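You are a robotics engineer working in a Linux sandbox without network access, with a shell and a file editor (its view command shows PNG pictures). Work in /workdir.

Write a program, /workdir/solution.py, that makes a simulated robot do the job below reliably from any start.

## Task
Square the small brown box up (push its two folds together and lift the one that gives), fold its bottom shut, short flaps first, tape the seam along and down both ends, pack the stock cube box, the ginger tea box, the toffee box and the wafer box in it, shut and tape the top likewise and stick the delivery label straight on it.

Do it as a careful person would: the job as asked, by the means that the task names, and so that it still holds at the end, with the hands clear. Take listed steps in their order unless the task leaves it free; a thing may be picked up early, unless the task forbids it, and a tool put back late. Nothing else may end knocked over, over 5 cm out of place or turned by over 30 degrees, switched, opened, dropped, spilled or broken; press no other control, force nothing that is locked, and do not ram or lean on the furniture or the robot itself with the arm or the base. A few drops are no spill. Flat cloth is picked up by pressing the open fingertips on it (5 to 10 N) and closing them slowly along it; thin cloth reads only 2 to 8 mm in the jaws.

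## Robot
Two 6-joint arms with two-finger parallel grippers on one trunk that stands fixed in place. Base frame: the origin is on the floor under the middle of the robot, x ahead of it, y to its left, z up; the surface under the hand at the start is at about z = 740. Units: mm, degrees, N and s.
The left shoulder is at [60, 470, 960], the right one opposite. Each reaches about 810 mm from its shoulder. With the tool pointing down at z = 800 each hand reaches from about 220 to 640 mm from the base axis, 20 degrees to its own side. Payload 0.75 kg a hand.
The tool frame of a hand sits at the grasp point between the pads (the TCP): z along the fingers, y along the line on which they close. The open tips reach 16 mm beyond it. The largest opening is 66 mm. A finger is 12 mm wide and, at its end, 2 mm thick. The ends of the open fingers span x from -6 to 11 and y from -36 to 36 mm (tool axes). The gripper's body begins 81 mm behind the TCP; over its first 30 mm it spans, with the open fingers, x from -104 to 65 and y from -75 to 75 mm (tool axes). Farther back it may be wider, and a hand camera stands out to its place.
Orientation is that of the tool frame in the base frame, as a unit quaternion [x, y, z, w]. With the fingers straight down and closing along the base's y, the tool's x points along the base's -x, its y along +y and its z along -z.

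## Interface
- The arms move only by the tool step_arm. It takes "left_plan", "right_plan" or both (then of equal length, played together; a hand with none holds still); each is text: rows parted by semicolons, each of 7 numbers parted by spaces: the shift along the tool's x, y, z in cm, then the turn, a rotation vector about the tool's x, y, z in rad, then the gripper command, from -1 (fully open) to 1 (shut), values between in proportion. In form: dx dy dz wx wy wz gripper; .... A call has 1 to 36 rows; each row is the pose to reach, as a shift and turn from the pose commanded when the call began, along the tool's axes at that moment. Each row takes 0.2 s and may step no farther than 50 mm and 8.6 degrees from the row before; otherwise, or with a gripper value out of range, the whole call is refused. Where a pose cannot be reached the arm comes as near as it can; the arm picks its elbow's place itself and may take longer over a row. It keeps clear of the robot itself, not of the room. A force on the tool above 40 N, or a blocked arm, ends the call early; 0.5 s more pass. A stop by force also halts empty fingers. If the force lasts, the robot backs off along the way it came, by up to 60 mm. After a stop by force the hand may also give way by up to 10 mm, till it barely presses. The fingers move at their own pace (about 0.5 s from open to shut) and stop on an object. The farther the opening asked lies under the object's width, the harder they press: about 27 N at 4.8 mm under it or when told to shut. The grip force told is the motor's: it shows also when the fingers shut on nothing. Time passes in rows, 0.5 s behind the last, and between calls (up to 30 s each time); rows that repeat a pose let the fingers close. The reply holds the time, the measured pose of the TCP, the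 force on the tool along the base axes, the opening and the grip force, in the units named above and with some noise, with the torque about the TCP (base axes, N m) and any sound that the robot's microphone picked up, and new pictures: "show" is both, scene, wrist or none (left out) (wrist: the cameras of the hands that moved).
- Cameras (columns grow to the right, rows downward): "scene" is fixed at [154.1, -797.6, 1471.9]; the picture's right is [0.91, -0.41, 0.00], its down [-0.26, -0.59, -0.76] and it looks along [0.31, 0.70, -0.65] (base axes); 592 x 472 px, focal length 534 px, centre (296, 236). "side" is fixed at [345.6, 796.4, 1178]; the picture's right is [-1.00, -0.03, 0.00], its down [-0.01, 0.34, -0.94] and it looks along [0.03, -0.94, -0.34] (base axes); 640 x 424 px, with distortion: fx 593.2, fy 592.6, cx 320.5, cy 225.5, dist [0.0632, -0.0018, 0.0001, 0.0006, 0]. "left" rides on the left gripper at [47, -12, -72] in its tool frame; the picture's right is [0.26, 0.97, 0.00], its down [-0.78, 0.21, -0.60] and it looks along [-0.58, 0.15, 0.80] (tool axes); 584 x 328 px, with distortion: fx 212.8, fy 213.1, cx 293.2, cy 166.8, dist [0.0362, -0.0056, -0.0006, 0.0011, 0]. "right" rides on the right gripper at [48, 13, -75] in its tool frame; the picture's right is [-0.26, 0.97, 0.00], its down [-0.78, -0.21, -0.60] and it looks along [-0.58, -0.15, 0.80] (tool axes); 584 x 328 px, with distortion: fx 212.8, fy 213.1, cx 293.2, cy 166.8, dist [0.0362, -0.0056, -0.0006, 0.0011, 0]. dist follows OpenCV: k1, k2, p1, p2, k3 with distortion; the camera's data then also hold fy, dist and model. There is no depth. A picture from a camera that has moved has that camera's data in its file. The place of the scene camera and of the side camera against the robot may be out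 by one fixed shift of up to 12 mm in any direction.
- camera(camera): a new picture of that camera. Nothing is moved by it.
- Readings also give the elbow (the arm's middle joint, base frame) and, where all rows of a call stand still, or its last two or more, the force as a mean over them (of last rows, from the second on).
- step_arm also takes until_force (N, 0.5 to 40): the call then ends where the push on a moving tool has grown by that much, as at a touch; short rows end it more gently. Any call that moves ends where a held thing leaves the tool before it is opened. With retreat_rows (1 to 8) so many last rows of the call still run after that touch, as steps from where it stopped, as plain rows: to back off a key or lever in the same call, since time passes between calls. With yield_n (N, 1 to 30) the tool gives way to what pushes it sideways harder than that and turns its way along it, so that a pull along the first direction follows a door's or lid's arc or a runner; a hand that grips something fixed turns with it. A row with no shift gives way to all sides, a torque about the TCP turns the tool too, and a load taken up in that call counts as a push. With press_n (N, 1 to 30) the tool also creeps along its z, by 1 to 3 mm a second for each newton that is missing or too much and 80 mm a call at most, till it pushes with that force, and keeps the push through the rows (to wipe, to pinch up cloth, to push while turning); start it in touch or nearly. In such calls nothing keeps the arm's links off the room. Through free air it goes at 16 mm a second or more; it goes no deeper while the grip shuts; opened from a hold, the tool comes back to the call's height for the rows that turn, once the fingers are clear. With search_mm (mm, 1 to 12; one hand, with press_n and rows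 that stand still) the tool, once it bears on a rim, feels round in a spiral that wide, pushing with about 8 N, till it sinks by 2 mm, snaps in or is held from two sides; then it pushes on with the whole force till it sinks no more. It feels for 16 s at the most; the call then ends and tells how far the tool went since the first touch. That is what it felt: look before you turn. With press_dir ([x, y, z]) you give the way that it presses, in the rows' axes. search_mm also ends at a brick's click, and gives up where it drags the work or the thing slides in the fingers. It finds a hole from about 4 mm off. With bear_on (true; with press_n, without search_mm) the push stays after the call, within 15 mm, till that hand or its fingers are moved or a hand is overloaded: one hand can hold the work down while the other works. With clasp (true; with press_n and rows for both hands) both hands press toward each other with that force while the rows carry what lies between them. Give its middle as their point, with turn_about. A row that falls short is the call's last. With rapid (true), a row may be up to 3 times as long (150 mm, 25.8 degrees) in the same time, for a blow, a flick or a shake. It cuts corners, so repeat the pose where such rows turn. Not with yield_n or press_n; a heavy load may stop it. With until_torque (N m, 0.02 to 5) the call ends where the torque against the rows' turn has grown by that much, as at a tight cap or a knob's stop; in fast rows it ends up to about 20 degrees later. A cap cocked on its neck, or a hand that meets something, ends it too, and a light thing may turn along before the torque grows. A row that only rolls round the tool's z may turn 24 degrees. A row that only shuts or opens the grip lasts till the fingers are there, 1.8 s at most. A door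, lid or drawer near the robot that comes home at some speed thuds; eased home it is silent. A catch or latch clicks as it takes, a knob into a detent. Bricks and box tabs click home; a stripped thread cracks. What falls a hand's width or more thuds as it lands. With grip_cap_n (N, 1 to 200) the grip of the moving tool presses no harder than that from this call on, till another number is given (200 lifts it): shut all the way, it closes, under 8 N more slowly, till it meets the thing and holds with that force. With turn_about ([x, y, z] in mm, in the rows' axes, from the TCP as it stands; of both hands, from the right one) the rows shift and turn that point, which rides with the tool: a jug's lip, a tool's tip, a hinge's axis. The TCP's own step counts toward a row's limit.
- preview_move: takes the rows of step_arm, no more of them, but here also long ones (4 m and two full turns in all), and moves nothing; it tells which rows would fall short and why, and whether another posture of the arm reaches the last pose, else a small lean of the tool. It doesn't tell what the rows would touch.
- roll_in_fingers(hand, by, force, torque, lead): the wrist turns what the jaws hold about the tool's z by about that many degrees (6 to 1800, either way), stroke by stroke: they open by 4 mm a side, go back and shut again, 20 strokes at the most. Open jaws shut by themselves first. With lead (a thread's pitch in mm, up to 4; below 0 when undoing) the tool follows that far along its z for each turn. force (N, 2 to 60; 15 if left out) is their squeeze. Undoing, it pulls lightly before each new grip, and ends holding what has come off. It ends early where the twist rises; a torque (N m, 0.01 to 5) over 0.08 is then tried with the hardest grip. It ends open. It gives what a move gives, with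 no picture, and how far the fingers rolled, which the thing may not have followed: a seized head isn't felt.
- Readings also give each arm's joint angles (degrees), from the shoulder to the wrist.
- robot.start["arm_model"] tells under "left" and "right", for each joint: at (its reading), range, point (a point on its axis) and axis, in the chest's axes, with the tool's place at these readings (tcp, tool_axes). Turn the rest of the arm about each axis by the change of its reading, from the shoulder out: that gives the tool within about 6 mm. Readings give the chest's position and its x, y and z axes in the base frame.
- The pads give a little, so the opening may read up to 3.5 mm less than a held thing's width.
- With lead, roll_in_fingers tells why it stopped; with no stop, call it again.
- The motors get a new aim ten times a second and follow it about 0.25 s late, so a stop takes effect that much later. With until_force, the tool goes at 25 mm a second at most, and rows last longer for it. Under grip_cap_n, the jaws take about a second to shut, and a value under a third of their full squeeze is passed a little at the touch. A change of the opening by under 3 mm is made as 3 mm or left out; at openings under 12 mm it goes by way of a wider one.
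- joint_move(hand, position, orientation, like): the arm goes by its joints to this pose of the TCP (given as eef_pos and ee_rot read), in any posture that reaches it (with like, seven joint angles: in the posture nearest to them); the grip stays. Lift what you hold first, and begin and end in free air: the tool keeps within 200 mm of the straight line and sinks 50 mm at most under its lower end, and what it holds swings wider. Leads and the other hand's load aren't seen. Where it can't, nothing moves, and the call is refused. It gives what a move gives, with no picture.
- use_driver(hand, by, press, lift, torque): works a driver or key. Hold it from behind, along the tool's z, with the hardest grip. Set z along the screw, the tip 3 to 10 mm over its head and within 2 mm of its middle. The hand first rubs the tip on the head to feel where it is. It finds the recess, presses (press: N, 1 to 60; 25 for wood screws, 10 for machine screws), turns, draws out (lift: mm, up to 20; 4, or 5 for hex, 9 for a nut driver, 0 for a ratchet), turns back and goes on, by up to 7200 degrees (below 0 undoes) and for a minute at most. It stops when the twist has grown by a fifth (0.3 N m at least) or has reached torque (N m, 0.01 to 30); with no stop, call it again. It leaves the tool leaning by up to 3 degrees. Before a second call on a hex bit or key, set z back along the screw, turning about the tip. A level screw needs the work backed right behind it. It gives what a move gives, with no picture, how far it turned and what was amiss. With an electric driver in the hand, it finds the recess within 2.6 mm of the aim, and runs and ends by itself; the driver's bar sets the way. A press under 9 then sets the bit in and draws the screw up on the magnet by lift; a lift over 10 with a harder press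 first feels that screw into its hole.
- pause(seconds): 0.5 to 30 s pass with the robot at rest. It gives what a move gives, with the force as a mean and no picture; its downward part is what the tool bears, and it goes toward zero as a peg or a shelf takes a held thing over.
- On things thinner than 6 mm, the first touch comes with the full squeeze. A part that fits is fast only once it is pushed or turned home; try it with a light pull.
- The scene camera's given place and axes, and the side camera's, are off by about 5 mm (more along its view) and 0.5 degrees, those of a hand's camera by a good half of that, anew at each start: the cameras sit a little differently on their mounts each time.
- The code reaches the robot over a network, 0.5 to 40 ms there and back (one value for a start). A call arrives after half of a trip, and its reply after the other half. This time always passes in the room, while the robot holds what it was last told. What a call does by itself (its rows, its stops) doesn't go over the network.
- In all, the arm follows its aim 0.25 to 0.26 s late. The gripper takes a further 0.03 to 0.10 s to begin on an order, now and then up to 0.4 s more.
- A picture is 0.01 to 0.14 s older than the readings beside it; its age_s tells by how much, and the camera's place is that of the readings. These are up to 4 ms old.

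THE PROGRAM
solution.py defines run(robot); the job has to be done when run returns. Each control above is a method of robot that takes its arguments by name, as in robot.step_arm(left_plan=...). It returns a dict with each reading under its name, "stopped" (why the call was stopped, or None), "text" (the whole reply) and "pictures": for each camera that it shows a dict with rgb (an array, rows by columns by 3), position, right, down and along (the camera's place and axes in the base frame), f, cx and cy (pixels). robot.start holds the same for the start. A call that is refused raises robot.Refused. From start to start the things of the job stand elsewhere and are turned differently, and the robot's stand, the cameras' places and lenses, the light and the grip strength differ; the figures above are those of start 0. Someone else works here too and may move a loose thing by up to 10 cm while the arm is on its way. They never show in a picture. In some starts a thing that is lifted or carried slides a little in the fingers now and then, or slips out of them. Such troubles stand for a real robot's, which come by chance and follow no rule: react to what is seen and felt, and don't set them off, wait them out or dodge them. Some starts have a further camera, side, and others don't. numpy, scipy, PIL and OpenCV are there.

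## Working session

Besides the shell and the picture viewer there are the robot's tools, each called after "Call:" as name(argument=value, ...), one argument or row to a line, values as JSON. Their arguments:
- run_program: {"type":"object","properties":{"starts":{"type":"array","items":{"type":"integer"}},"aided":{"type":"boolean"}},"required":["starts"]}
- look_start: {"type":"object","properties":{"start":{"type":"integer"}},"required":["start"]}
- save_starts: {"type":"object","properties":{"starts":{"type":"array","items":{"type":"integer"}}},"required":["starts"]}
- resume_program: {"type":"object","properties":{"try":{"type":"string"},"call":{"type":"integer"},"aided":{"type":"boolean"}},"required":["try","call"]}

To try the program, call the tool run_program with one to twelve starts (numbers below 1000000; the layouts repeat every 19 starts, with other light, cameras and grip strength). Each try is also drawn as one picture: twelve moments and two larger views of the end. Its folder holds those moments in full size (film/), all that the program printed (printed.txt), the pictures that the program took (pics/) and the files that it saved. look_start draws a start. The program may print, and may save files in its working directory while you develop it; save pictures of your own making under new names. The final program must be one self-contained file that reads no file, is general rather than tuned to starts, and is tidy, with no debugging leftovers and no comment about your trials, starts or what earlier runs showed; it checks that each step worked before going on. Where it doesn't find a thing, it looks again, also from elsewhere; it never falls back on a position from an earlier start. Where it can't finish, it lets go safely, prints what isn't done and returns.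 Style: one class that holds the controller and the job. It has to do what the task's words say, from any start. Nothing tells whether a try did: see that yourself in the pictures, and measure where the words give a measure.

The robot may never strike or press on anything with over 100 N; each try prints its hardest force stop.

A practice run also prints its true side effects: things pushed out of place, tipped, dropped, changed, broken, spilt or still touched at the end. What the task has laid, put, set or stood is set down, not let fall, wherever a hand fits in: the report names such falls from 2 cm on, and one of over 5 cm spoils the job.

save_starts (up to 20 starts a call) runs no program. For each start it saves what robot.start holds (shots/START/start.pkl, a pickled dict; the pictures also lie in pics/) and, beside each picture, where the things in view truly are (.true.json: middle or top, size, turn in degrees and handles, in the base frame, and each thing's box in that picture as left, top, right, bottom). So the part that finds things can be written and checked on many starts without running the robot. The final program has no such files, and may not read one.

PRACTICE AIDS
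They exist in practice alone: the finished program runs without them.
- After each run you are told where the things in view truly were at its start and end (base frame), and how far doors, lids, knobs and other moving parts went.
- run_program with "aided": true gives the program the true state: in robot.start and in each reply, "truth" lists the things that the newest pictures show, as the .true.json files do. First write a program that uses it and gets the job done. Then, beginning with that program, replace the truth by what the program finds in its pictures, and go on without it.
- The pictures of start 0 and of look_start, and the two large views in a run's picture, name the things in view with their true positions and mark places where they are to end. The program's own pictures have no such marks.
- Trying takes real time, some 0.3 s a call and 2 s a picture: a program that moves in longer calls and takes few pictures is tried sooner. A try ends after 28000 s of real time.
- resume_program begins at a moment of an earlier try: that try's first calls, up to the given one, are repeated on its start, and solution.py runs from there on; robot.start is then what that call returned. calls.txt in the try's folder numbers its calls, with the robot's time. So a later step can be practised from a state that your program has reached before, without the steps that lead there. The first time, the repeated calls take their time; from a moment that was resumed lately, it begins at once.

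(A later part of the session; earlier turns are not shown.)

```bash
cd /workdir && cmp solution.py bak/final092.py && wc -l solution.py src/*.py
```

```text
  2338 solution.py
   212 src/a_geom.py
    43 src/b_box.py
   102 src/b_see.py
   129 src/b_things.py
   239 src/b_ways.py
   393 src/c_ctrl.py
   123 src/d_look.py
   156 src/e_find.py
   176 src/f_carry.py
   761 src/g_job.py
     4 src/z_run.py
  4676 total
```

```bash
cd /workdir && cat src/g_job.py
```

```text
    # -------------------------------------------------------------- making the box

    def box(self):
        return box_pose(self.stance, self.known[self.stance])

    def squaring(self, x, ignore=()):
        """Both hands' ways for squaring a flat carton that lies at x, and their merit."""
        ignore = (*ignore, 'box', 'table')
        stops = [(heel / 3 + abs(slant - 30) / 2, heel, slant, side)
                 for heel in (0, 10) for slant in (30, 24, 36, 16) for side in (1, -1)]
        stop, left = self.choose('left', partial(squaring_stop, x), stops, ignore, 0)
        lifts = [(abs(y) / 10, (5.5, 4, 7)[self.setbacks % 3], y, side) for y in (0, -35, 35) for side in (1, -1)]
        lift, right = self.choose('right', partial(squaring_lift, x), lifts, ignore, OPEN)
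        return {'left': stop, 'right': lift}, min(left, right)

    def standing(self, x, ignore=()):
        """The right hand's way for standing up a tube that lies at x, and its merit."""
        options = [(abs(along) / 5 + abs(abs(slant) - 20) / 8, along, slant, side)
                   for along in (0, -25, 25) for slant in (-30, -15, 0, 15, 22, 30, 37) for side in (1, -1)]
        script = partial(standing_up, x, box_pose('inverted', self.bench - CREEP))
        return self.choose('right', script, options, (*ignore, 'box'), 50)

    def turning(self, x, filling, ignore=()):
        """Both hands' ways for turning the box over from x to where it is filled, and their merit."""
        def script(hand, turn, rolls):
            return turning_over(hand, box_pose('inverted', x), box_pose('upright', filling), turn, rolls[hand])
        options = [(abs(left - 100) / 8 + right / 3, turn, dict(left=left, right=right))
                   for turn in (1, -1) for left in (100, 75, 125, 150) for right in (0, 12)]
        return self.choose_both(script, options, (0, OPEN), ignore)

    def sliding(self, stance, x, place, ignore=()):
        """Both hands' ways for sliding the box from x to another place, and their merit."""
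        def script(hand, along, pitches):
            return clasping(hand, stance, x, place, along, pitches[hand])
        options = [(abs(along) / 10 + (left + right - 18) / 4, along, dict(left=left, right=right))
                   for along in (0, -30, -60) for left in (9, 28) for right in (9, 28, 42)]
        return self.choose_both(script, options, (OPEN, OPEN), ignore)

    def closing(self, B, ignore=()):
        """The left hand's way for holding the long flaps down, and its merit."""
        options = [((turn - 38) / 1.5, side, turn) for side in (1, -1) for turn in (38, 46, 54)]
        return self.choose('left', partial(holding_long, B), options, ('box', *ignore), OPEN)

    def folding_right(self, stance, x, flap, skew=0, ignore=()):
        script = partial(folding, box_pose(stance, x), hinge(flap, 0, skew), flap in (NEAR, FAR))
        slants = (0, -8, -16, -24, -32) if flap == RIGHT else (0, 8, -8)
        options = [(abs(slant) / 2, side, slant) for side in (1, -1) for slant in slants]
        return self.choose('right', script, options, ('box', *ignore), 0)

    def folding_left(self, stance, x, skew=0, ignore=()):
        script = partial(folding_level, box_pose(stance, x), hinge(LEFT, 0, skew))
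        options = [(0, -10, 0), (5, -12, 7), (10, -20, 14), (15, -30, 20), (20, -45, 26)]
        return self.choose('left', script, options, ('box', *ignore), OPEN)

    def course(self, stance, x, grip, ignore=()):
        """The tool's way when it tapes a box that stands at x, and its merit."""
        way = [taping(box_pose(stance, x), *step) @ grip
               for steps in taping_steps(stance, grip).values() for step in steps]
        return way, self.rate('right', way, ('box', 'tape gun', *ignore), 22, *gun_load(grip))[0]

    def sealing(self, stance, x, ignore=()):
        """The merits of the ways that tape a box at x, and that hold and fold its long flaps."""
        yield self.course(stance, x, gun_grip(11), ignore)[1]
        yield self.closing(box_pose(stance, x), ignore)[1] - 3
        yield self.folding_right(stance, x, RIGHT, 0, ignore)[1]
        yield self.folding_left(stance, x, 0, ignore)[1]

    def choose_places(self):
        """Chooses where the box is shut and where it is filled."""
        def for_filling(x):
            yield min(2 * gap(footprint(x), fixed), (x[0] - self.table[0]) / 2 - 25)
            yield self.turning(x, x, GOODS)[1] + 14

        def for_shutting(x):
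            yield 2 * min(gap(footprint(x), fixed), gap(footprint(x - CREEP), fixed))
            yield (x[0] - self.table[0]) / 2 - 27
            yield from (merit + 11 for stance in ('upright', 'inverted') for merit in self.sealing(stance, x, GOODS))
            yield self.sliding('upright', self.filling, x, GOODS)[1] + 12
            yield self.sliding('inverted', x, self.filling, GOODS)[1] + 12
        fixed = self.obstacles(('box', 'stand', 'shoulders', *GOODS))
        shifts = [(np.linalg.norm(shift) / 8, FILLING + shift)
                  for shift in itertools.product((0, -15, 15, 30), range(0, 91, 15), (0, 6, -6))]
        (self.filling,), _ = self.best(shifts, lambda x: least(for_filling(x)))
        shifts = [(np.linalg.norm(np.multiply(shift, [1, .7, 2])) / 10, BENCH + shift)
                  for shift in itertools.product((0, 10, -10, 20, 30), (0, -20, -40, -60, 20), (0, -3, -6, 3))]
        (self.bench,), _ = self.best(shifts, lambda x: least(for_shutting(x)))

    def choose_drag(self):
        """Where to press on the flat carton and how to draw it so that it can be squared and stood up."""
        def merits(along, pull):
            x = dragged(flat, along, pull)
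            yield 3 * (apply(lying(x), [[-140, -127, 0], [180, -127, 0]])[:, 0].min() - STAND - 8 * pull.any())
            if pull.any():
                yield 3 * (gap(flat_solids(x)[0], fixed) - min(room, 20)) + 30
                yield 3 * (x[0] - min(flat[0], self.table[0] + 105)) + 30
            yield self.standing(squared(x), GOODS)[1] + 6
            yield self.squaring(x, GOODS)[1] + (2 if pull.any() else 8)
        fixed, flat = self.obstacles(('box', 'stand', 'shoulders', *GOODS)), self.known['flat']
        room = gap(flat_solids(flat)[0], fixed)
        drags = [(4 + far / 20, along, rot(UP, toward) @ EX * far)
                 for along in (-130, 0, 130) for far in (40, 70, 100) for toward in range(0, 360, 45)]
        return self.best([(0, 0, 0 * EX)] + drags, lambda *o: least(merits(*o)))[0]

    def make_room(self, place):
        """Moves the goods that are hard to grip, or in the way of box or left hand if it is squared at this place."""
        def free(name, x, margin):
            solid, = goods_solids(name, x)
            return gap(solid, areas) > margin and all((block_distance(c, solid) - r).min() > margin for c, r in lanes)

        def cleared(name):
            return any(self.shift_goods(name, [x for x in self.free_spots(name) if free(name, x, margin)])
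                       for margin in (22, 12))
        areas = [footprint(self.bench - CREEP, 10), footprint(self.filling, 45)]
        areas += flat_solids(place) if np.abs(place - self.known['flat']).max() > 1 else []
        plans = [self.squaring(place), self.sliding('upright', self.filling, self.bench, GOODS),
                 *[self.turning(x, self.filling, GOODS) for x in (self.bench, self.filling)]]
        paths = [self.rate('left', ways['left'], ('box', 'table', *GOODS), 0)[1] for ways, _ in plans]
        lanes = [self.balls('left', path, 0) for path in paths if path is not None]
        for name in sorted(GOODS, key=lambda name: -self.known[name][1]):
            self.draw_goods(name, partial(free, name, margin=18))
            if not (free(name, self.known[name], 9) or cleared(name)):
                if not (self.shift_goods(name, self.free_spots(name)) and cleared(name)):
                    raise RuntimeError('there is no free spot for the %s' % name)

    def lay_out(self):
        """Clears the work place, and draws the flat carton to where both hands get at it."""
        self.choose_places()
        for _ in range(4):
            flat = self.see('right', 'flat')
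            along, pull = self.choose_drag()
            self.make_room(dragged(flat, along, pull))
            if not pull.any():
                return
            self.drag('box', apply(lying(flat), [along, 0, 14]), pull, (0, 60, -60), 11)

    def square(self):
        """Pushes the flat carton's two folds together, lifts the right one as it gives, and bends the tube square."""
        self.lay_out()
        ways, _ = self.squaring(self.see('right', 'flat'))
        (stop, lift), inward = ways.values(), -lying(self.known['flat'])[:3, 0]
        self.together(ways, (0, OPEN), ('box', 'table'))
        if not self.unmoved('right', 'flat'):
            raise RuntimeError('the box has been moved')
        self.both(ways, 1, 1, 8)
        for harder in range(0, 21, 3):
            self.move({'right': shifted(lift[2], harder * inward)}, mm=3)
            if np.dot(self.reading['right_contact_force'], inward + UP / 3) < -13:
                break
        self.move({'right': [shifted(T, harder * share * inward) for T, share in zip(lift[3:7], (1, 1, .7, .3))]}, mm=4)
        self.move({'right': lift[7:9]}, mm=8)
        self.move({'left': stop[2:5], 'right': lift[8:11]}, mm=6)
        self.move({'right': lift[11]}, mm=5)
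        if self.pressing('right', -UP) < 2:
            raise RuntimeError('the fold has not risen')
        self.move({'left': stop[5:]}, mm=15)
        self.move({'right': lift[12:]}, mm=8)
        self.note('tube', squared(self.known['flat']))
        tube, views = self.see('right', 'tube'), [self.picture('right')]
        flat = self.search(views, flat_model, [self.known['flat']], [20, 20, 10])
        if abs(tube[3]) > 30 or self.cover(views, flat_model(flat)) > self.cover(views, THINGS['tube']['model'](tube)):
            self.note('flat', flat)
            raise RuntimeError('the box has sprung back')

    def stand_up(self):
        """Stands the tube on its top flaps, so that its bottom is up."""
        way, _ = self.standing(self.known['tube'])
        self.opening['right'] = OPEN
        self.park('left')
        self.reach('right', way, ('box',))
        self.move({'right': way[1]}, mm=12)
        if not 1 < self.jaws('right', 0) < 12:
            self.jaws('right', OPEN)
            raise RuntimeError('the fingers missed the flap')
        self.move({'right': way[2:6]}, mm=12, deg=4)
        self.jaws('right', 50)
        self.move({'right': way[6]})
        self.note('inverted', np.r_[self.bench - CREEP, .7 * self.known['tube'][3], np.zeros(4)])
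        self.see('right', 'inverted')

    def turn_over(self):
        """Turns the box over between both hands. Squeezing any harder, the left arm could not lift it."""
        if self.turning(self.see('right', 'inverted'), self.filling)[1] < 3:
            self.slide(self.filling)
        ways, _ = self.turning(self.known['inverted'], self.filling)
        self.together(ways, (0, OPEN))
        self.both(ways, 1, 1, 12)
        self.settle(*SIDE)
        for slack in (3, 1.5, 0):
            self.move({hand: back(way[2], slack) for hand, way in ways.items()}, mm=4)
            if np.linalg.norm(self.reading['left_contact_force']) > 20:
                break
        ways = {hand: [*way[:3], back(way[3], slack), *way[4:]] for hand, way in ways.items()}
        for first, last, mm in ((3, 16, 12), (17, 17, 5), (18, 19, 8)):
            self.both(ways, first, last, mm)
        self.note('inverted', np.r_[self.filling, self.known['inverted'][3:]])
        if self.taped(0, looks=1):
            raise RuntimeError('the box has not turned over')
        self.note('upright', np.r_[self.filling, np.zeros(5)])

    def clasp(self, place):
        """Slides the box to a place between both hands, and tells whether they could get at it."""
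        ways, merit = self.sliding(self.stance, self.known[self.stance], place)
        if merit > WORST:
            self.together(ways, (OPEN, OPEN))
            self.both(ways, 1, 1, 12)
            self.settle(*SIDE)
            self.both(ways, 2, 2, 4)
            self.both(ways, 3, 6, 7)
            self.note(self.stance, np.r_[place, self.known[self.stance][3:]])
        return merit > WORST

    def push(self, aside, turn):
        """Pushes the box to the left with the right hand, and tells whether that could get at it."""
        x = self.known[self.stance]
        place = np.r_[apply(lying(x), aside * EY)[:2], x[2] + turn, x[3:]]
        script = partial(clasping, 'right', self.stance, x, place, 0)
        way, merit = self.choose('right', script, [(0, 9), (5, 28), (8, 42)], ('box',), OPEN)
        if merit > WORST:
            self.opening['right'] = OPEN
            self.reach('right', way, ('box',))
            self.move({'right': way[1:]}, mm=7)
            self.note(self.stance, place)
        return merit > WORST

    def tow(self, far):
        """Draws the box along its seam with the right hand, and tells whether that could get at it."""
        x = self.known[self.stance]
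        script = partial(towing, self.box(), hinge(RIGHT, x[4 + RIGHT], x[3]), far)
        options = [(abs(slant) / 4, slant, side) for slant in (0, 15, -15) for side in (1, -1)]
        way, merit = self.choose('right', script, options, ('box',), 50)
        if merit > WORST:
            self.opening['right'] = 50
            self.reach('right', way, ('box',))
            self.move({'right': way[1]}, mm=12)
            self.jaws('right', 0)
            self.move({'right': way[2]}, mm=6)
            self.jaws('right', 50)
            self.move({'right': way[3]})
            self.note(self.stance, np.r_[apply(lying(x), far * EX)[:2], x[2:]])
        return merit > WORST

    def slide(self, place, within=18):
        """Brings the standing box to a place between both hands, which have to turn farther than it does.

        They hardly take it along its seam: that way it is towed, as long as a long flap stands.
        If it stands too far right for the left hand, the right one pushes it over.
        """
        slack = 0
        for _ in range(5):
            x = self.known[self.stance]
            ahead, aside = (place - x[:3])[:2] @ lying(x)[:2, :2] * [x[4 + RIGHT] < 20, 1]
            across = max(abs(aside), 2.5 * abs(x[2] - place[2]))
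            if max(abs(ahead), across) < within:
                return
            aim = place + [0, 0, slack * np.clip((place[2] - x[2]) / 3, -1, 1)]
            if abs(ahead) > across and self.tow(ahead):
                self.see('right', self.stance)
            elif self.clasp(aim):
                slack = min(abs(aim[2] - self.see('right', self.stance)[2]), 14)
            elif aside > within and self.push(aside, np.clip(place[2] - x[2], -aside / 5, aside / 5)):
                self.see('right', self.stance)
            else:
                return

    def bend_long_flaps(self, script, rest):
< truncated lines 267-475 >
...lf.draw('right', 'tape gun', partial(way, script), options, 22, 44, force)
                return True
        return False

    def gun_room(self, x, step):
        """The gun's least distance from the box while it is drawn from x by a step."""
        return min(gap(solid, self.solids['box'])
                   for share in (.3, .6, 1) for solid in gun_solids(x + share * step)[2:])

    def rake_gun(self, x):
        """Drags the gun by its roll to where it can be gripped. If it stands on edge, this tips it over."""
        top = apply(gun_pose(x), ROLL) + 25 * UP
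        if x[3] > 1.5:
            across = gun_pose(x)[:3, 2]
            self.drag('tape gun', top + 45 * across, -90 * across, range(-180, 180, 30), 0)
        else:
            def merit(pull):
                return max(self.rate('right', dragging(top + 22 * unit(pull), pull, turn), ('tape gun', 'table'), 0)[0]
                           for turn in range(-180, 180, 30)) + min(self.gun_room(x, np.r_[pull, 0]), 0)
            pulls = [rot(UP, toward) @ EX * 110 for toward in range(0, 360, 30)]
            (pull,), _ = self.best([(math.dist(x[:2] + pull[:2], AT_HAND[:2]) / 8, pull) for pull in pulls], merit)
            self.drag('tape gun', top + 22 * unit(pull), pull, range(-180, 180, 30), 11)
        self.see('right', 'tape gun')

    def take_gun(self):
        """Brings the gun to the far end of the box, and tells whether it sits well enough in the hand to tape with."""
        course = partial(self.course, self.stance, self.known[self.stance])
        self.find_gun()
        costs = {slant: 38 - slant - course(gun_grip(slant))[1] for slant in (15, 11, 7)}
        options = [(cost + abs(aside - 76) / 10 - turn / 8 + nearer / 15, slant, aside, turn, nearer)
                   for slant, cost in costs.items() for aside in (76, 60)
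                   for turn in (0, -20, -40) for nearer in (0, 50, 100)]
        self.take('right', 'tape gun', lambda *o: gun_picking(self.known['tape gun'], *o), options, 22, 44, 100)
        G = gun_pose(self.known['tape gun'])
        self.grip = inv(G) @ self.aim('right') @ pose((inv(self.aim('right')) @ self.at('right'))[:3, 3] * [1, 0, 1])
        self.held['right'], self.load['right'] = gun_load(self.grip)
        self.move({'right': self.holding['right'][1][3:]}, mm=8, deg=3)
        self.reach('right', course(self.grip)[0], ('box',))
        self.see_gun()
        return any(path[0, 4] * self.wanted['right'][4] > 0 and self.ease(path) > 3
                   for path in self.ways('right', course(self.grip)[0]))

    def roll(self, steps, mm=6, pried=0):
        """Takes the gun through some steps, and gives what was heard: tape rips as it is laid, and snaps when cut."""
        grip, self.heard = about(self.grip[:3, 3], UP, pried) @ self.grip, ''
        self.move({'right': [taping(self.box(), *step) @ grip for step in steps]}, mm=mm, deg=3)
        return self.heard

    def pried(self, width):
        """The degrees by which the gun has given way, from how far it pries the jaws open beyond this width."""
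        return np.clip(4.7 * (self.reading['right_width'] - width), 0, 18)

    def roll_on(self, steps, width):
        """Feels for an end of the box with the roller and rolls along it, again and harder till the tape takes."""
        before, (x, *first), (_, *last) = steps
        end = np.sign(x)
        for harder in (0, 3, 6):
            taken = 'rip' in self.roll([before, (x - end * harder, *first)], 4, -end * self.pried(width))
            pried = -end * self.pried(width)
            gun = self.at('right') @ inv(self.grip) @ about(self.grip[:3, 3], UP, -pried)
            wall, _, z = apply(inv(self.box()) @ gun, ROLLER)
            aim = wall - end * (11 + harder)
            if 'rip' in self.roll([(aim, z + 5, *first[1:]), (aim, *last)], 4, pried) and taken or harder == 6:
                return
            self.roll([(before[0] + 5 * end, *last), (before[0] + 5 * end, *first)], 8, pried)

    def cut(self, steps, width):
        """Tips the blade onto the tape, deeper each time until it snaps, and tells whether it did."""
        return any('snap' in self.roll([(x + deeper, *rest) for x, *rest in steps], 6, self.pried(width))
                   for deeper in (0, 4, 8))

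    def tape(self):
        """Runs the gun up the far end, along the seam and down the near end, and cuts the tape there."""
        for _ in range(2):
            if self.take_gun():
                break
            self.put_back('right')
        else:
            raise RuntimeError('the tape gun keeps slipping')
        steps, width = taping_steps(self.stance, self.grip), self.reading['right_width']
        self.roll(steps['come'], mm=10)
        self.roll_on(steps['up'], width)
        self.roll(steps['over'])
        self.see_gun(again=True)
        steps = taping_steps(self.stance, self.grip)
        self.roll(steps['start'])
        aside, _ = self.choose('left', partial(holding_aside, self.aim('left'), self.box()),
                               [(turn / 2, turn) for turn in range(0, 33, 8)], ('box',))
        self.move({'left': aside[1:]}, mm=10)
        self.roll(steps['along'])
        self.roll(steps['round'])
        self.see_gun(again=True)
        self.roll_on(steps['down'], width)
        cut = self.cut(steps['cut'], width)
        self.roll(steps['off'], mm=10)
        self.move({'left': [aside[2], back(aside[2], 100)]})
        self.busy.clear()
        self.put_back('right')
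        if not cut:
            raise RuntimeError('the tape was not cut')

    def taped(self, end, looks=3):
        """Whether there is tape down the far (1) or near end (-1), or along the seam (0). Glare may spoil one look."""
        B = self.box()
        if end:
            points = np.linspace([113.5 * end, 0, 43], [113.5 * end, 0, 21], 6)
            slant, headings = (30, 55), heading(-end * B[:3, 0]) + np.array([-35, 35])
        else:
            points, slant, headings = np.linspace([-95, 0, TOP], [95, 0, TOP], 20), (10, 45), (0, 360)
        places = self.viewpoints('right', apply(B, points.mean(0)), (180, 280), slant, ('box',), headings, 22, 1000)
        if not len(places):
            raise RuntimeError('the tape is not to be seen')
        self.opening['right'], seen, found, tried = OPEN, False, False, []
        for _ in range(looks):
            self.go_to_any('right', [q for q in places if all(np.abs(q - p)[:3].max() > .2 for p in tried)] or places)
            tried.append(self.wanted['right'])
            view = self.picture('right')
            pixels = np.array([project(view, self.camera(view), apply(B, points + y * EY))
                               for y in (-7, 7, -52, 52)]).T[::-1]
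            hue = map_coordinates(cv2.blur(view['layers'][0] - view['layers'][1], (3, 3)), pixels, order=1)
            light = np.log(map_coordinates(view['layers'][2], pixels, order=1) + .02)
            visible = map_coordinates(view['colours'] != COLOURS.index('hidden'), pixels, order=0).all(1)
            browner, brighter = (shade[:, :2].min(1) - shade[:, 2:].max(1) for shade in (hue, light))
            seen, found = seen | visible, found | visible & ((browner > .12) | (brighter > .1))
            if found.sum() > .8 * max(seen.sum(), len(points) / 2):
                return True
        return False

    def seal(self):
        """Shuts and tapes the upper end of the box, unless that is found done."""
        folded = self.known[self.stance][4 + RIGHT] > 30
        self.see('right', self.stance, otherwise={LEFT: 50, RIGHT: 50} if folded else None)
        if folded:
            if all(map(self.taped, (1, 0, -1))):
                return
            self.note_flaps({LEFT: 50, RIGHT: 50})
        self.shut()
        self.tape()
        if not all(map(self.taped, (1, 0, -1))):
            raise RuntimeError('the tape has gaps')

    # -------------------------------------------------------------- the label

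    def labelling(self):
        """The left hand's ways to peel the label off and lay it on the box, its pinch on it, and their merit."""
        def ways(turn, side, aside):
            feeder, pinch = lying(self.known['feeder'], FEEDER_HEIGHT), label_grip(turn, side, 90)
            return peeling(feeder, label_grip(turn, side, 72)), laying(self.box() @ pose([0, aside, TOP]), pinch), pinch

        def merit(*option):
            return least(self.rate('left', way, (touched,), 26)[0]
                         for way, touched in zip(ways(*option), ('feeder', 'box')))
        options = [(abs(turn + 15) / 5 + aside / 10, turn, side, aside)
                   for turn in (0, -15, -25, -35, -45) for side in (1, -1) for aside in (0, 12, 25)]
        option, found = self.best(options, merit)
        return *ways(*option), found

    def peel(self):
        """Takes the label from its feeder; the box makes way if it has to."""
        self.see('right' if 'left' in self.dazzled else 'left', 'feeder')
        if self.labelling()[3] < GOOD:
            self.see('right', 'upright')
            self.slide(self.filling)
        way, _, pinch, _ = self.labelling()
        self.opening['left'] = 26
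        self.reach('left', way, ('feeder',))
        self.settle('left')
        self.move({'left': way[1]}, mm=6)
        self.jaws('left', 0)
        self.move({'left': way[2:]}, mm=6)
        self.pinch = pinch

    def label_error(self):
        """The label's pose as seen from the place where it should lie."""
        self.note('label', [*self.laid[:2, 3], heading(self.laid[:, 0]), 12])
        return inv(self.laid) @ lying(self.see('right', 'label'), self.laid[2, 3])

    def lay_label(self):
        """Lays the label on the box without letting go of it. As it may stick, it is not lifted again."""
        self.busy = {'left'}
        self.see('right', 'upright')
        places = [(aside / 10, self.box() @ pose([0, aside, TOP])) for aside in (0, 12, 25)]
        (place,), _ = self.best(places, lambda place: self.rate('left', laying(place, self.pinch), ('box',))[0])
        lay, self.held['left'] = laying(place, self.pinch), np.array([[0, 0, 65, 50.]])
        self.reach('left', lay, ('box',))
        self.held['left'] = np.zeros((0, 4))
        if not self.unmoved('right', 'upright'):
            raise RuntimeError('the box has been moved')
        self.move({'left': lay[1:3]}, mm=6, deg=3)
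        self.laid = place

    def fix_label(self):
        """Slides the label straight, presses its far end on and lets go of it."""
        for askew in (2, 3)[self.setbacks // 2:]:
            error = self.label_error()
            if np.less(apart(error, pose()), (18, askew)).all():
                break
            self.pinch = inv(between(pose(), error, min(1, 10 / apart(error, pose())[1]))) @ self.pinch
            self.move({'left': laying(self.laid, self.pinch)[2]}, mm=4, deg=1.5)
        lay = laying(self.laid, self.pinch)
        self.dab([38])
        self.opening['left'], self.pinch = 14, None
        self.move({'left': [lay[3], lay[3]]})
        self.move({'left': lay[4]}, mm=4)
        self.move({'left': lay[5]})
        self.busy.clear()
        self.move({'right': shifted(self.aim('right'), 35 * UP)})

    def label(self):
        """Peels, lays, straightens and presses on the label, from wherever a setback has left that."""
        if self.laid is None:
            if self.pinch is None:
                self.peel()
            self.lay_label()
        if self.pinch is not None:
            self.fix_label()
        self.dab([14, -14, -42])
        self.move({'right': shifted(self.aim('right'), 60 * UP)})
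        if np.greater(apart(self.label_error(), pose()), (30, 6)).any():
            raise RuntimeError('the label lies askew')

    def dab(self, spots):
        """Presses the label on at some spots along it, and stays on the last."""
        way, _ = self.choose('right', partial(dabbing, self.laid, spots), [(0, 1), (0, -1)], ('box',), 36)
        self.opening['right'] = 36
        self.reach('right', way, ('box',))
        self.move({'right': way[1:]}, mm=6)

    # -------------------------------------------------------------- the whole job

    def let_go(self):
        """Draws the hands back from what they touch and sets down what they hold. One with the laid label stays."""
        self.busy = set() if self.pinch is None or self.laid is None else {'left'}
        hands = [hand for hand in SIDE if hand not in self.busy]
        for hand in hands:
            width = self.reading[hand + '_width']
            if self.lost(hand):
                name = self.unload(hand)
                self.dropped[name] = hand
                self.note(name, np.r_[self.at(hand)[:2, 3], self.known[name][2:]])
                self.jaws(hand, OPEN, grip_cap_n=200)
            elif hand not in self.holding and width > self.opening[hand] + 1.5:
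                self.jaws(hand, min(width + 25, OPEN), grip_cap_n=200)
            ways = [shifted(back(self.at(hand), far), up * UP) for far, up in ((50, 40), (0, 60), (50, 0))]
            ways = [T for T in ways if self.follow(hand, self.wanted[hand], [T], [6]) is not None]
            if ways and self.clearance(hand, self.wanted[hand])[0] < 20:
                self.move({hand: ways[0]}, mm=10)
        for hand in list(self.holding):
            self.put_back(hand)
        for hand in hands:
            self.park(hand)

    def steps(self):
        return [('find the things', self.survey),
                ('square the box', self.square),
                ('stand it up', self.stand_up),
                ('shut and tape its bottom', self.seal),
                ('turn it over', self.turn_over),
                *[('pack %d of the goods' % count, partial(self.pack, count)) for count in (1, 2, 3, 4)],
                ('shut and tape the top', self.seal),
                ('stick the label on', self.label),
                ('clear the hands', self.let_go)]

    def attempt(self, what, step):
        """Runs a step, and tells whether it worked."""
        try:
            step()
            return True
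        except Exception as trouble:
            print('Could not %s: %s.' % (what, trouble))
            return False

    def work(self):
        """Does the steps in their order. After a setback it clears the hands and tries that step again."""
        steps = self.steps()
        for k, (what, step) in enumerate(steps):
            for self.setbacks in range(5):
                if self.attempt(what, step):
                    break
                for remedy in (('let go', self.let_go), ('find what has fallen', self.find_fallen)):
                    self.attempt(*remedy) or self.attempt(*remedy)
            else:
                self.opening['left'], self.pinch = OPEN, None
                self.attempt('let go', self.let_go)
                print('Not done: %s.' % ', '.join(what for what, _ in steps[k:]))
                return
        print('The box is packed, taped and labelled.')
```

```bash
cd /workdir && sed -n 262,480p src/g_job.py
```

```text
                self.see('right', self.stance)
            else:
                return

    def bend_long_flaps(self, script, rest):
        """Bends both long flaps so that they rest at some angle. Only the left one shows in the box's outline."""
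        options = [(0, 0), (8, -25), (16, -50)]
        ways, _ = self.choose_both(lambda hand, along: script(hand, self.box(), along), options, (OPEN, OPEN))
        self.together(ways, (OPEN, OPEN))
        self.both(ways, 1, 99, 7)
        before = self.known['upright'][4 + LEFT]
        self.note_flaps({LEFT: rest, RIGHT: rest})
        self.see('right', 'upright', otherwise={LEFT: before})

    # -------------------------------------------------------------- packing

    def next_goods(self):
        """The first of the goods still to be packed that lies, or can be laid, where the right hand can take it."""
        for name in GOODS:
            if name not in self.packed.values():
                if self.handy(name, self.known[name]) > GOOD or \
                        self.shift_goods(name, [x for x in self.free_spots(name) if self.handy(name, x) > GOOD]):
                    return name
        raise RuntimeError('the right hand cannot get at the goods')

    def pack(self, count):
        """Packs one more of the goods, unless there are so many in the box."""
        def way_in(column, row, tilt, turn):
            end = packing(self.box(), half, column, row, tilt) @ pose(R=rot(UP, turn)) @ grip
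            return [shifted(end, self.box()[:3, :3] @ [-x * column, -y * row, z])
                    for x, y, z in ((10, 25, 200), (2, 2, 35), (0, 0, 2))]
        if len(self.packed) >= count:
            return
        self.see('right', 'upright')
        for farther in (5, 11):
            angle = self.known['upright'][4 + LEFT]
            if angle > -6:
                self.bend_long_flaps(partial(spreading, start=np.clip(angle, 0, 5) + farther), -25)
        name = self.next_goods()
        grip = self.lift_goods('right', name, PACKING_GRIPS)
        half = goods_solids(name, self.known[name])[0][1]
        options = [(abs(tilt - 15) / 2 - row + 40 * (column * (GOODS[name][1][2] - 35) < 0), column, row, tilt, turn)
                   for column, row in itertools.product((1, -1), repeat=2) if (column, row) not in self.packed
                   for tilt in (12, 15, 18, 21) for turn in (0, 180)]
        opening = min(2 * half[1] + 9, OPEN)
        (column, row, *rest), _ = self.best(options, lambda *o: self.rate('right', way_in(*o), ('table',), opening)[0])
        self.put('right', way_in(column, row, *rest), opening, 'upright')
        self.note(name, [*self.at('right')[:2, 3], *self.known[name][2:]])
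        if not len(self.in_box(name)):
            self.dropped[name] = 'right'
            raise RuntimeError('the %s is not in the box' % name)
        self.packed[column, row] = name
        del self.solids[name]

    def in_box(self, name):
        """The points in the box at which the right camera sees one of the goods. Shaded blue looks like the table."""
        grid = np.mgrid[-95:96:10, -55:56:10, -12:-11].reshape(3, -1).T
        colours = GOODS[name][0].replace('blue', 'blue table')
        found = grid[self.shows(self.picture('right'), apply(self.box(), grid), colours)]
        return found if len(found) > 6 else found[:0]

    def find_fallen(self):
        """Looks for whatever has slipped out of a hand: goods in the box and on the table, then the gun."""
        for name in set(self.dropped) & set(GOODS):
            inside = []
            if self.stance == 'upright':
                above = self.viewpoints('right', self.box()[:3, 3], (250, 330), (0, 12), ('box', name), below=0)
                self.go_to_any('right', above)
                inside = self.in_box(name)
            if len(inside):
                free = [place for place in itertools.product((1, -1), repeat=2) if place not in self.packed]
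                self.packed[max(free, key=inside.mean(0)[:2].dot)] = name
                del self.solids[name]
            else:
                self.see(self.dropped[name], name)
            del self.dropped[name]
        if self.dropped:
            self.find_gun()

    # -------------------------------------------------------------- shutting and taping

    def fold(self, flap):
        """Folds an upper flap with the right hand, which stays on it, and gives that hand's way."""
        x = self.known[self.stance]
        way, _ = self.folding_right(self.stance, x, flap, 0 if flap == RIGHT else x[3])
        self.opening['right'] = 0
        self.reach('right', way, ('box',))
        self.move({'right': way[1]}, mm=15)
        self.move({'right': way[2:]}, mm=7)
        return way

    def note_flaps(self, angles):
        self.note(self.stance, with_flaps(self.known[self.stance], angles))

    def fold_short_flaps(self):
        """Folds each short flap past level. If it pushes the box away instead, it is folded again after the other."""
        lowest = self.known[self.stance][[4 + LEFT, 4 + RIGHT]].min()
        if lowest < -12:
            self.bend_long_flaps(partial(raising, start=lowest), 5)
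        for flap in (NEAR, FAR, NEAR, FAR):
            if self.known[self.stance][4 + flap] < 52:
                self.slide(self.bench - CREEP * (self.known[self.stance][3] > 7), 24)
                before, way = self.box(), self.fold(flap)
                self.move({'right': [way[-3], shifted(way[-3], 100 * UP)]})
                self.note_flaps({flap: 68})
                self.see('right', self.stance, otherwise={flap: 10})
                if apart(before, self.box())[0] > 26:
                    self.note_flaps({flap: 20})
        if self.known[self.stance][[4 + NEAR, 4 + FAR]].min() < 45:
            raise RuntimeError('the short flaps do not stay folded')

    def line_up(self, within):
        """Slides the box to where it is shut, the more exactly the worse the arms get at it where it stands."""
        merit = least(self.sealing(self.stance, self.known[self.stance]))
        self.slide(self.bench, within if merit > 3 else 15 if merit > -10 else 9)

    def fold_in(self):
        """Folds the short upper flaps, and the left one over them so that it keeps them down."""
        self.fold_short_flaps()
        self.line_up(22)
        x = self.known[self.stance]
        fold, hold = self.folding_left(self.stance, x, x[3])[0], holding_short(self.box())
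        self.together({'left': fold, 'right': hold}, (OPEN, OPEN))
        self.move({'right': hold[1]})
        self.move({'right': hold[2:]}, mm=6, deg=3)
        self.move({'right': shifted(hold[3], -np.clip(2 + 1.5 * self.pressing('right', -UP), 2, 11) * UP)}, mm=3)
        self.move({'left': fold[1]}, mm=15)
        self.move({'left': fold[2:6]}, mm=7)
        self.move({'right': [shifted(hold[3], 30 * UP), back(shifted(hold[3], 30 * UP), 100)]})
        self.move({'left': fold[6]}, mm=7)
        jammed = self.pressing('left', -UP) > 24
        self.move({'left': fold[11 if jammed else 7:]}, mm=7 if jammed else 10)
        self.move({'left': shifted(fold[-1], [-30, 190, 30])})
        if jammed:
            self.note_flaps({NEAR: 50, FAR: 50} if self.setbacks % 2 else {})
            raise RuntimeError('the long flap has jammed on a short one')
        self.note_flaps({NEAR: 85, FAR: 85, LEFT: 43})
        self.see('right', self.stance)

    def shut(self):
        """Folds the upper flaps, and leaves the left hand holding them down."""
        if self.known[self.stance][[4 + NEAR, 4 + FAR]].mean() < 76 or self.known[self.stance][4 + LEFT] < 20:
            self.fold_in()
        self.line_up(40)
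        self.fold(RIGHT)
        self.note_flaps({RIGHT: 90})
        self.busy = {'right'}
        hold, _ = self.closing(self.box())
        self.opening['left'] = OPEN
        self.reach('left', hold, ('box',))
        self.move({'left': hold[1:]}, mm=7)
        self.move({'right': shifted(self.aim('right'), self.box()[:3, :3] @ [0, -60, 100])})
        self.busy = {'left'}
        self.note_flaps(dict.fromkeys(range(4), 90))
        level = 33 < self.pressing('left', -UP) < 48
        if not level or all(self.see('right', self.stance, otherwise={RIGHT: a})[4 + RIGHT] < 70 for a in (45, 90)):
            raise RuntimeError('the long flaps are not down')

    def see_gun(self, again=False):
        """Finds how the gun sits in the jaws: roughly by its colours, then by its edges. It seldom slides again."""
        def gun(s):
            return shifted(about([2, 0, 4], UP, s[4]) @ about([2, 0, 4], EY, s[0]), s[1:4]) @ inv(gun_grip(11))

        def misfit(s, width):
            pixels = project(view, self.mount['right'], apply(gun(s), GUN_EDGES))
            misses = map_coordinates(to_edge, pixels.T[::-1], order=1, cval=1.3 * width)
            slid = again * min((((s - self.seat) / [.8, 1, 2, 1, 9]) ** 2).sum(), 30)
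            return slid + ((s / [20, 3, 2, 3, 1.5]) ** 2).sum() - np.exp(-(misses / width) ** 2).sum()
        view = self.picture('right')
        slopes = [cv2.Sobel(1000 * view['logs'], -1, *axis).astype(np.int16) for axis in ((1, 0), (0, 1))]
        to_edge = cv2.distanceTransform(255 - cv2.Canny(*slopes, 110, 260, L2gradient=True), cv2.DIST_L2, 0)
        rough = self.search([view], lambda s: gun_model(self.at('right') @ gun(s)),
                            [np.r_[a, 2, 0, 0, 1] for a in range(-42, 31, 6)], [3, 3, 2, 0, 0])
        fits = [rough + [a, x + a / 2, y, z + a, 0]
                for a in range(-8, 9, 2) for x, y, z in itertools.product((-2, 0, 2), repeat=3)]
        for width, count in ((5, 14), (3, 8), (1.7, 4)):
            fits = sorted(fits, key=partial(misfit, width=width))[:count] + [self.seat]
            fits = [minimize(misfit, s, width, options=dict(eps=.03, maxiter=25)).x for s in fits]
        found = min(fits, key=partial(misfit, width=1.7))
        self.seat = found if misfit(found, 1.7) < -.3 * len(GUN_EDGES) else rough
        self.grip = inv(gun(self.seat * [1, 1, 1, 1, 0]))

    def find_gun(self):
        """Finds the gun, and brings it to its place if it has fallen or lies where it cannot be taken for taping."""
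        def merit(x):
            return self.rate('right', descent(gun_pose(x) @ gun_grip(15)), ('tape gun', 'table'), 44)[0]
        x = self.see('right', 'tape gun')
        if self.gun_home is None or 'tape gun' not in self.dropped and np.abs(x - self.gun_home).max() > 35:
            shifts = [(11 + ahead / 20 + turn / 3, x + [ahead, 0, turn, 0]) for ahead in (0, 30) for turn in (0, 9, 16)]
            (self.gun_home,), _ = self.best([(0, x)] + shifts, merit)
        for _ in range(6):
            x = self.known['tape gun']
            away = wrap(self.gun_home - x, np.array([9999, 9999, 360, 9]))
            if np.abs(away / [2, 2, 1, .1]).max() < (8 if merit(x) > 0 else 3):
                break
            self.dropped['tape gun'] = 'right'
            if not self.fetch_gun(x, away):
                self.rake_gun(x)
        self.dropped.pop('tape gun', None)

    def fetch_gun(self, x, away):
        """Draws the gun to its place, or lifts it there if it must be turned round or over; tells whether it could."""
        def way(script, *option):
            return script(self.known['tape gun'], *option)
        drawing = [(along / 10 + abs(slant) / 6 - turn / 60, x + away, along, slant, turn) for turn in (180, 0)
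                   for along, slant in ((0, 0), (0, 24), (40, -15), (90, -25), (90, 0), (100, 32))]
        hanging = [(abs(along - 70) / 5 + abs(slant) / 5 + abs(around) / 90, AT_HAND, along, slant, turn, around)
                   for along in (70, 90, 45) for slant in (0, 20, -20)
                   for turn in (0, 180) for around in (0, 360, -360)]
        free = x[3] < .5 and abs(away[2]) < 50 and self.gun_room(x, away) > -5
        means = (free, gun_drawing, drawing, 100), (x[3] < 1.5, gun_hanging, hanging, 15)
        for suits, script, options, force in means:
            if suits and self.choose('right', partial(way, script), options, ('tape gun', 'table'), 44)[1] > -12:
                self.draw('right', 'tape gun', partial(way, script), options, 22, 44, force)
                return True
        return False

    def gun_room(self, x, step):
        """The gun's least distance from the box while it is drawn from x by a step."""
```

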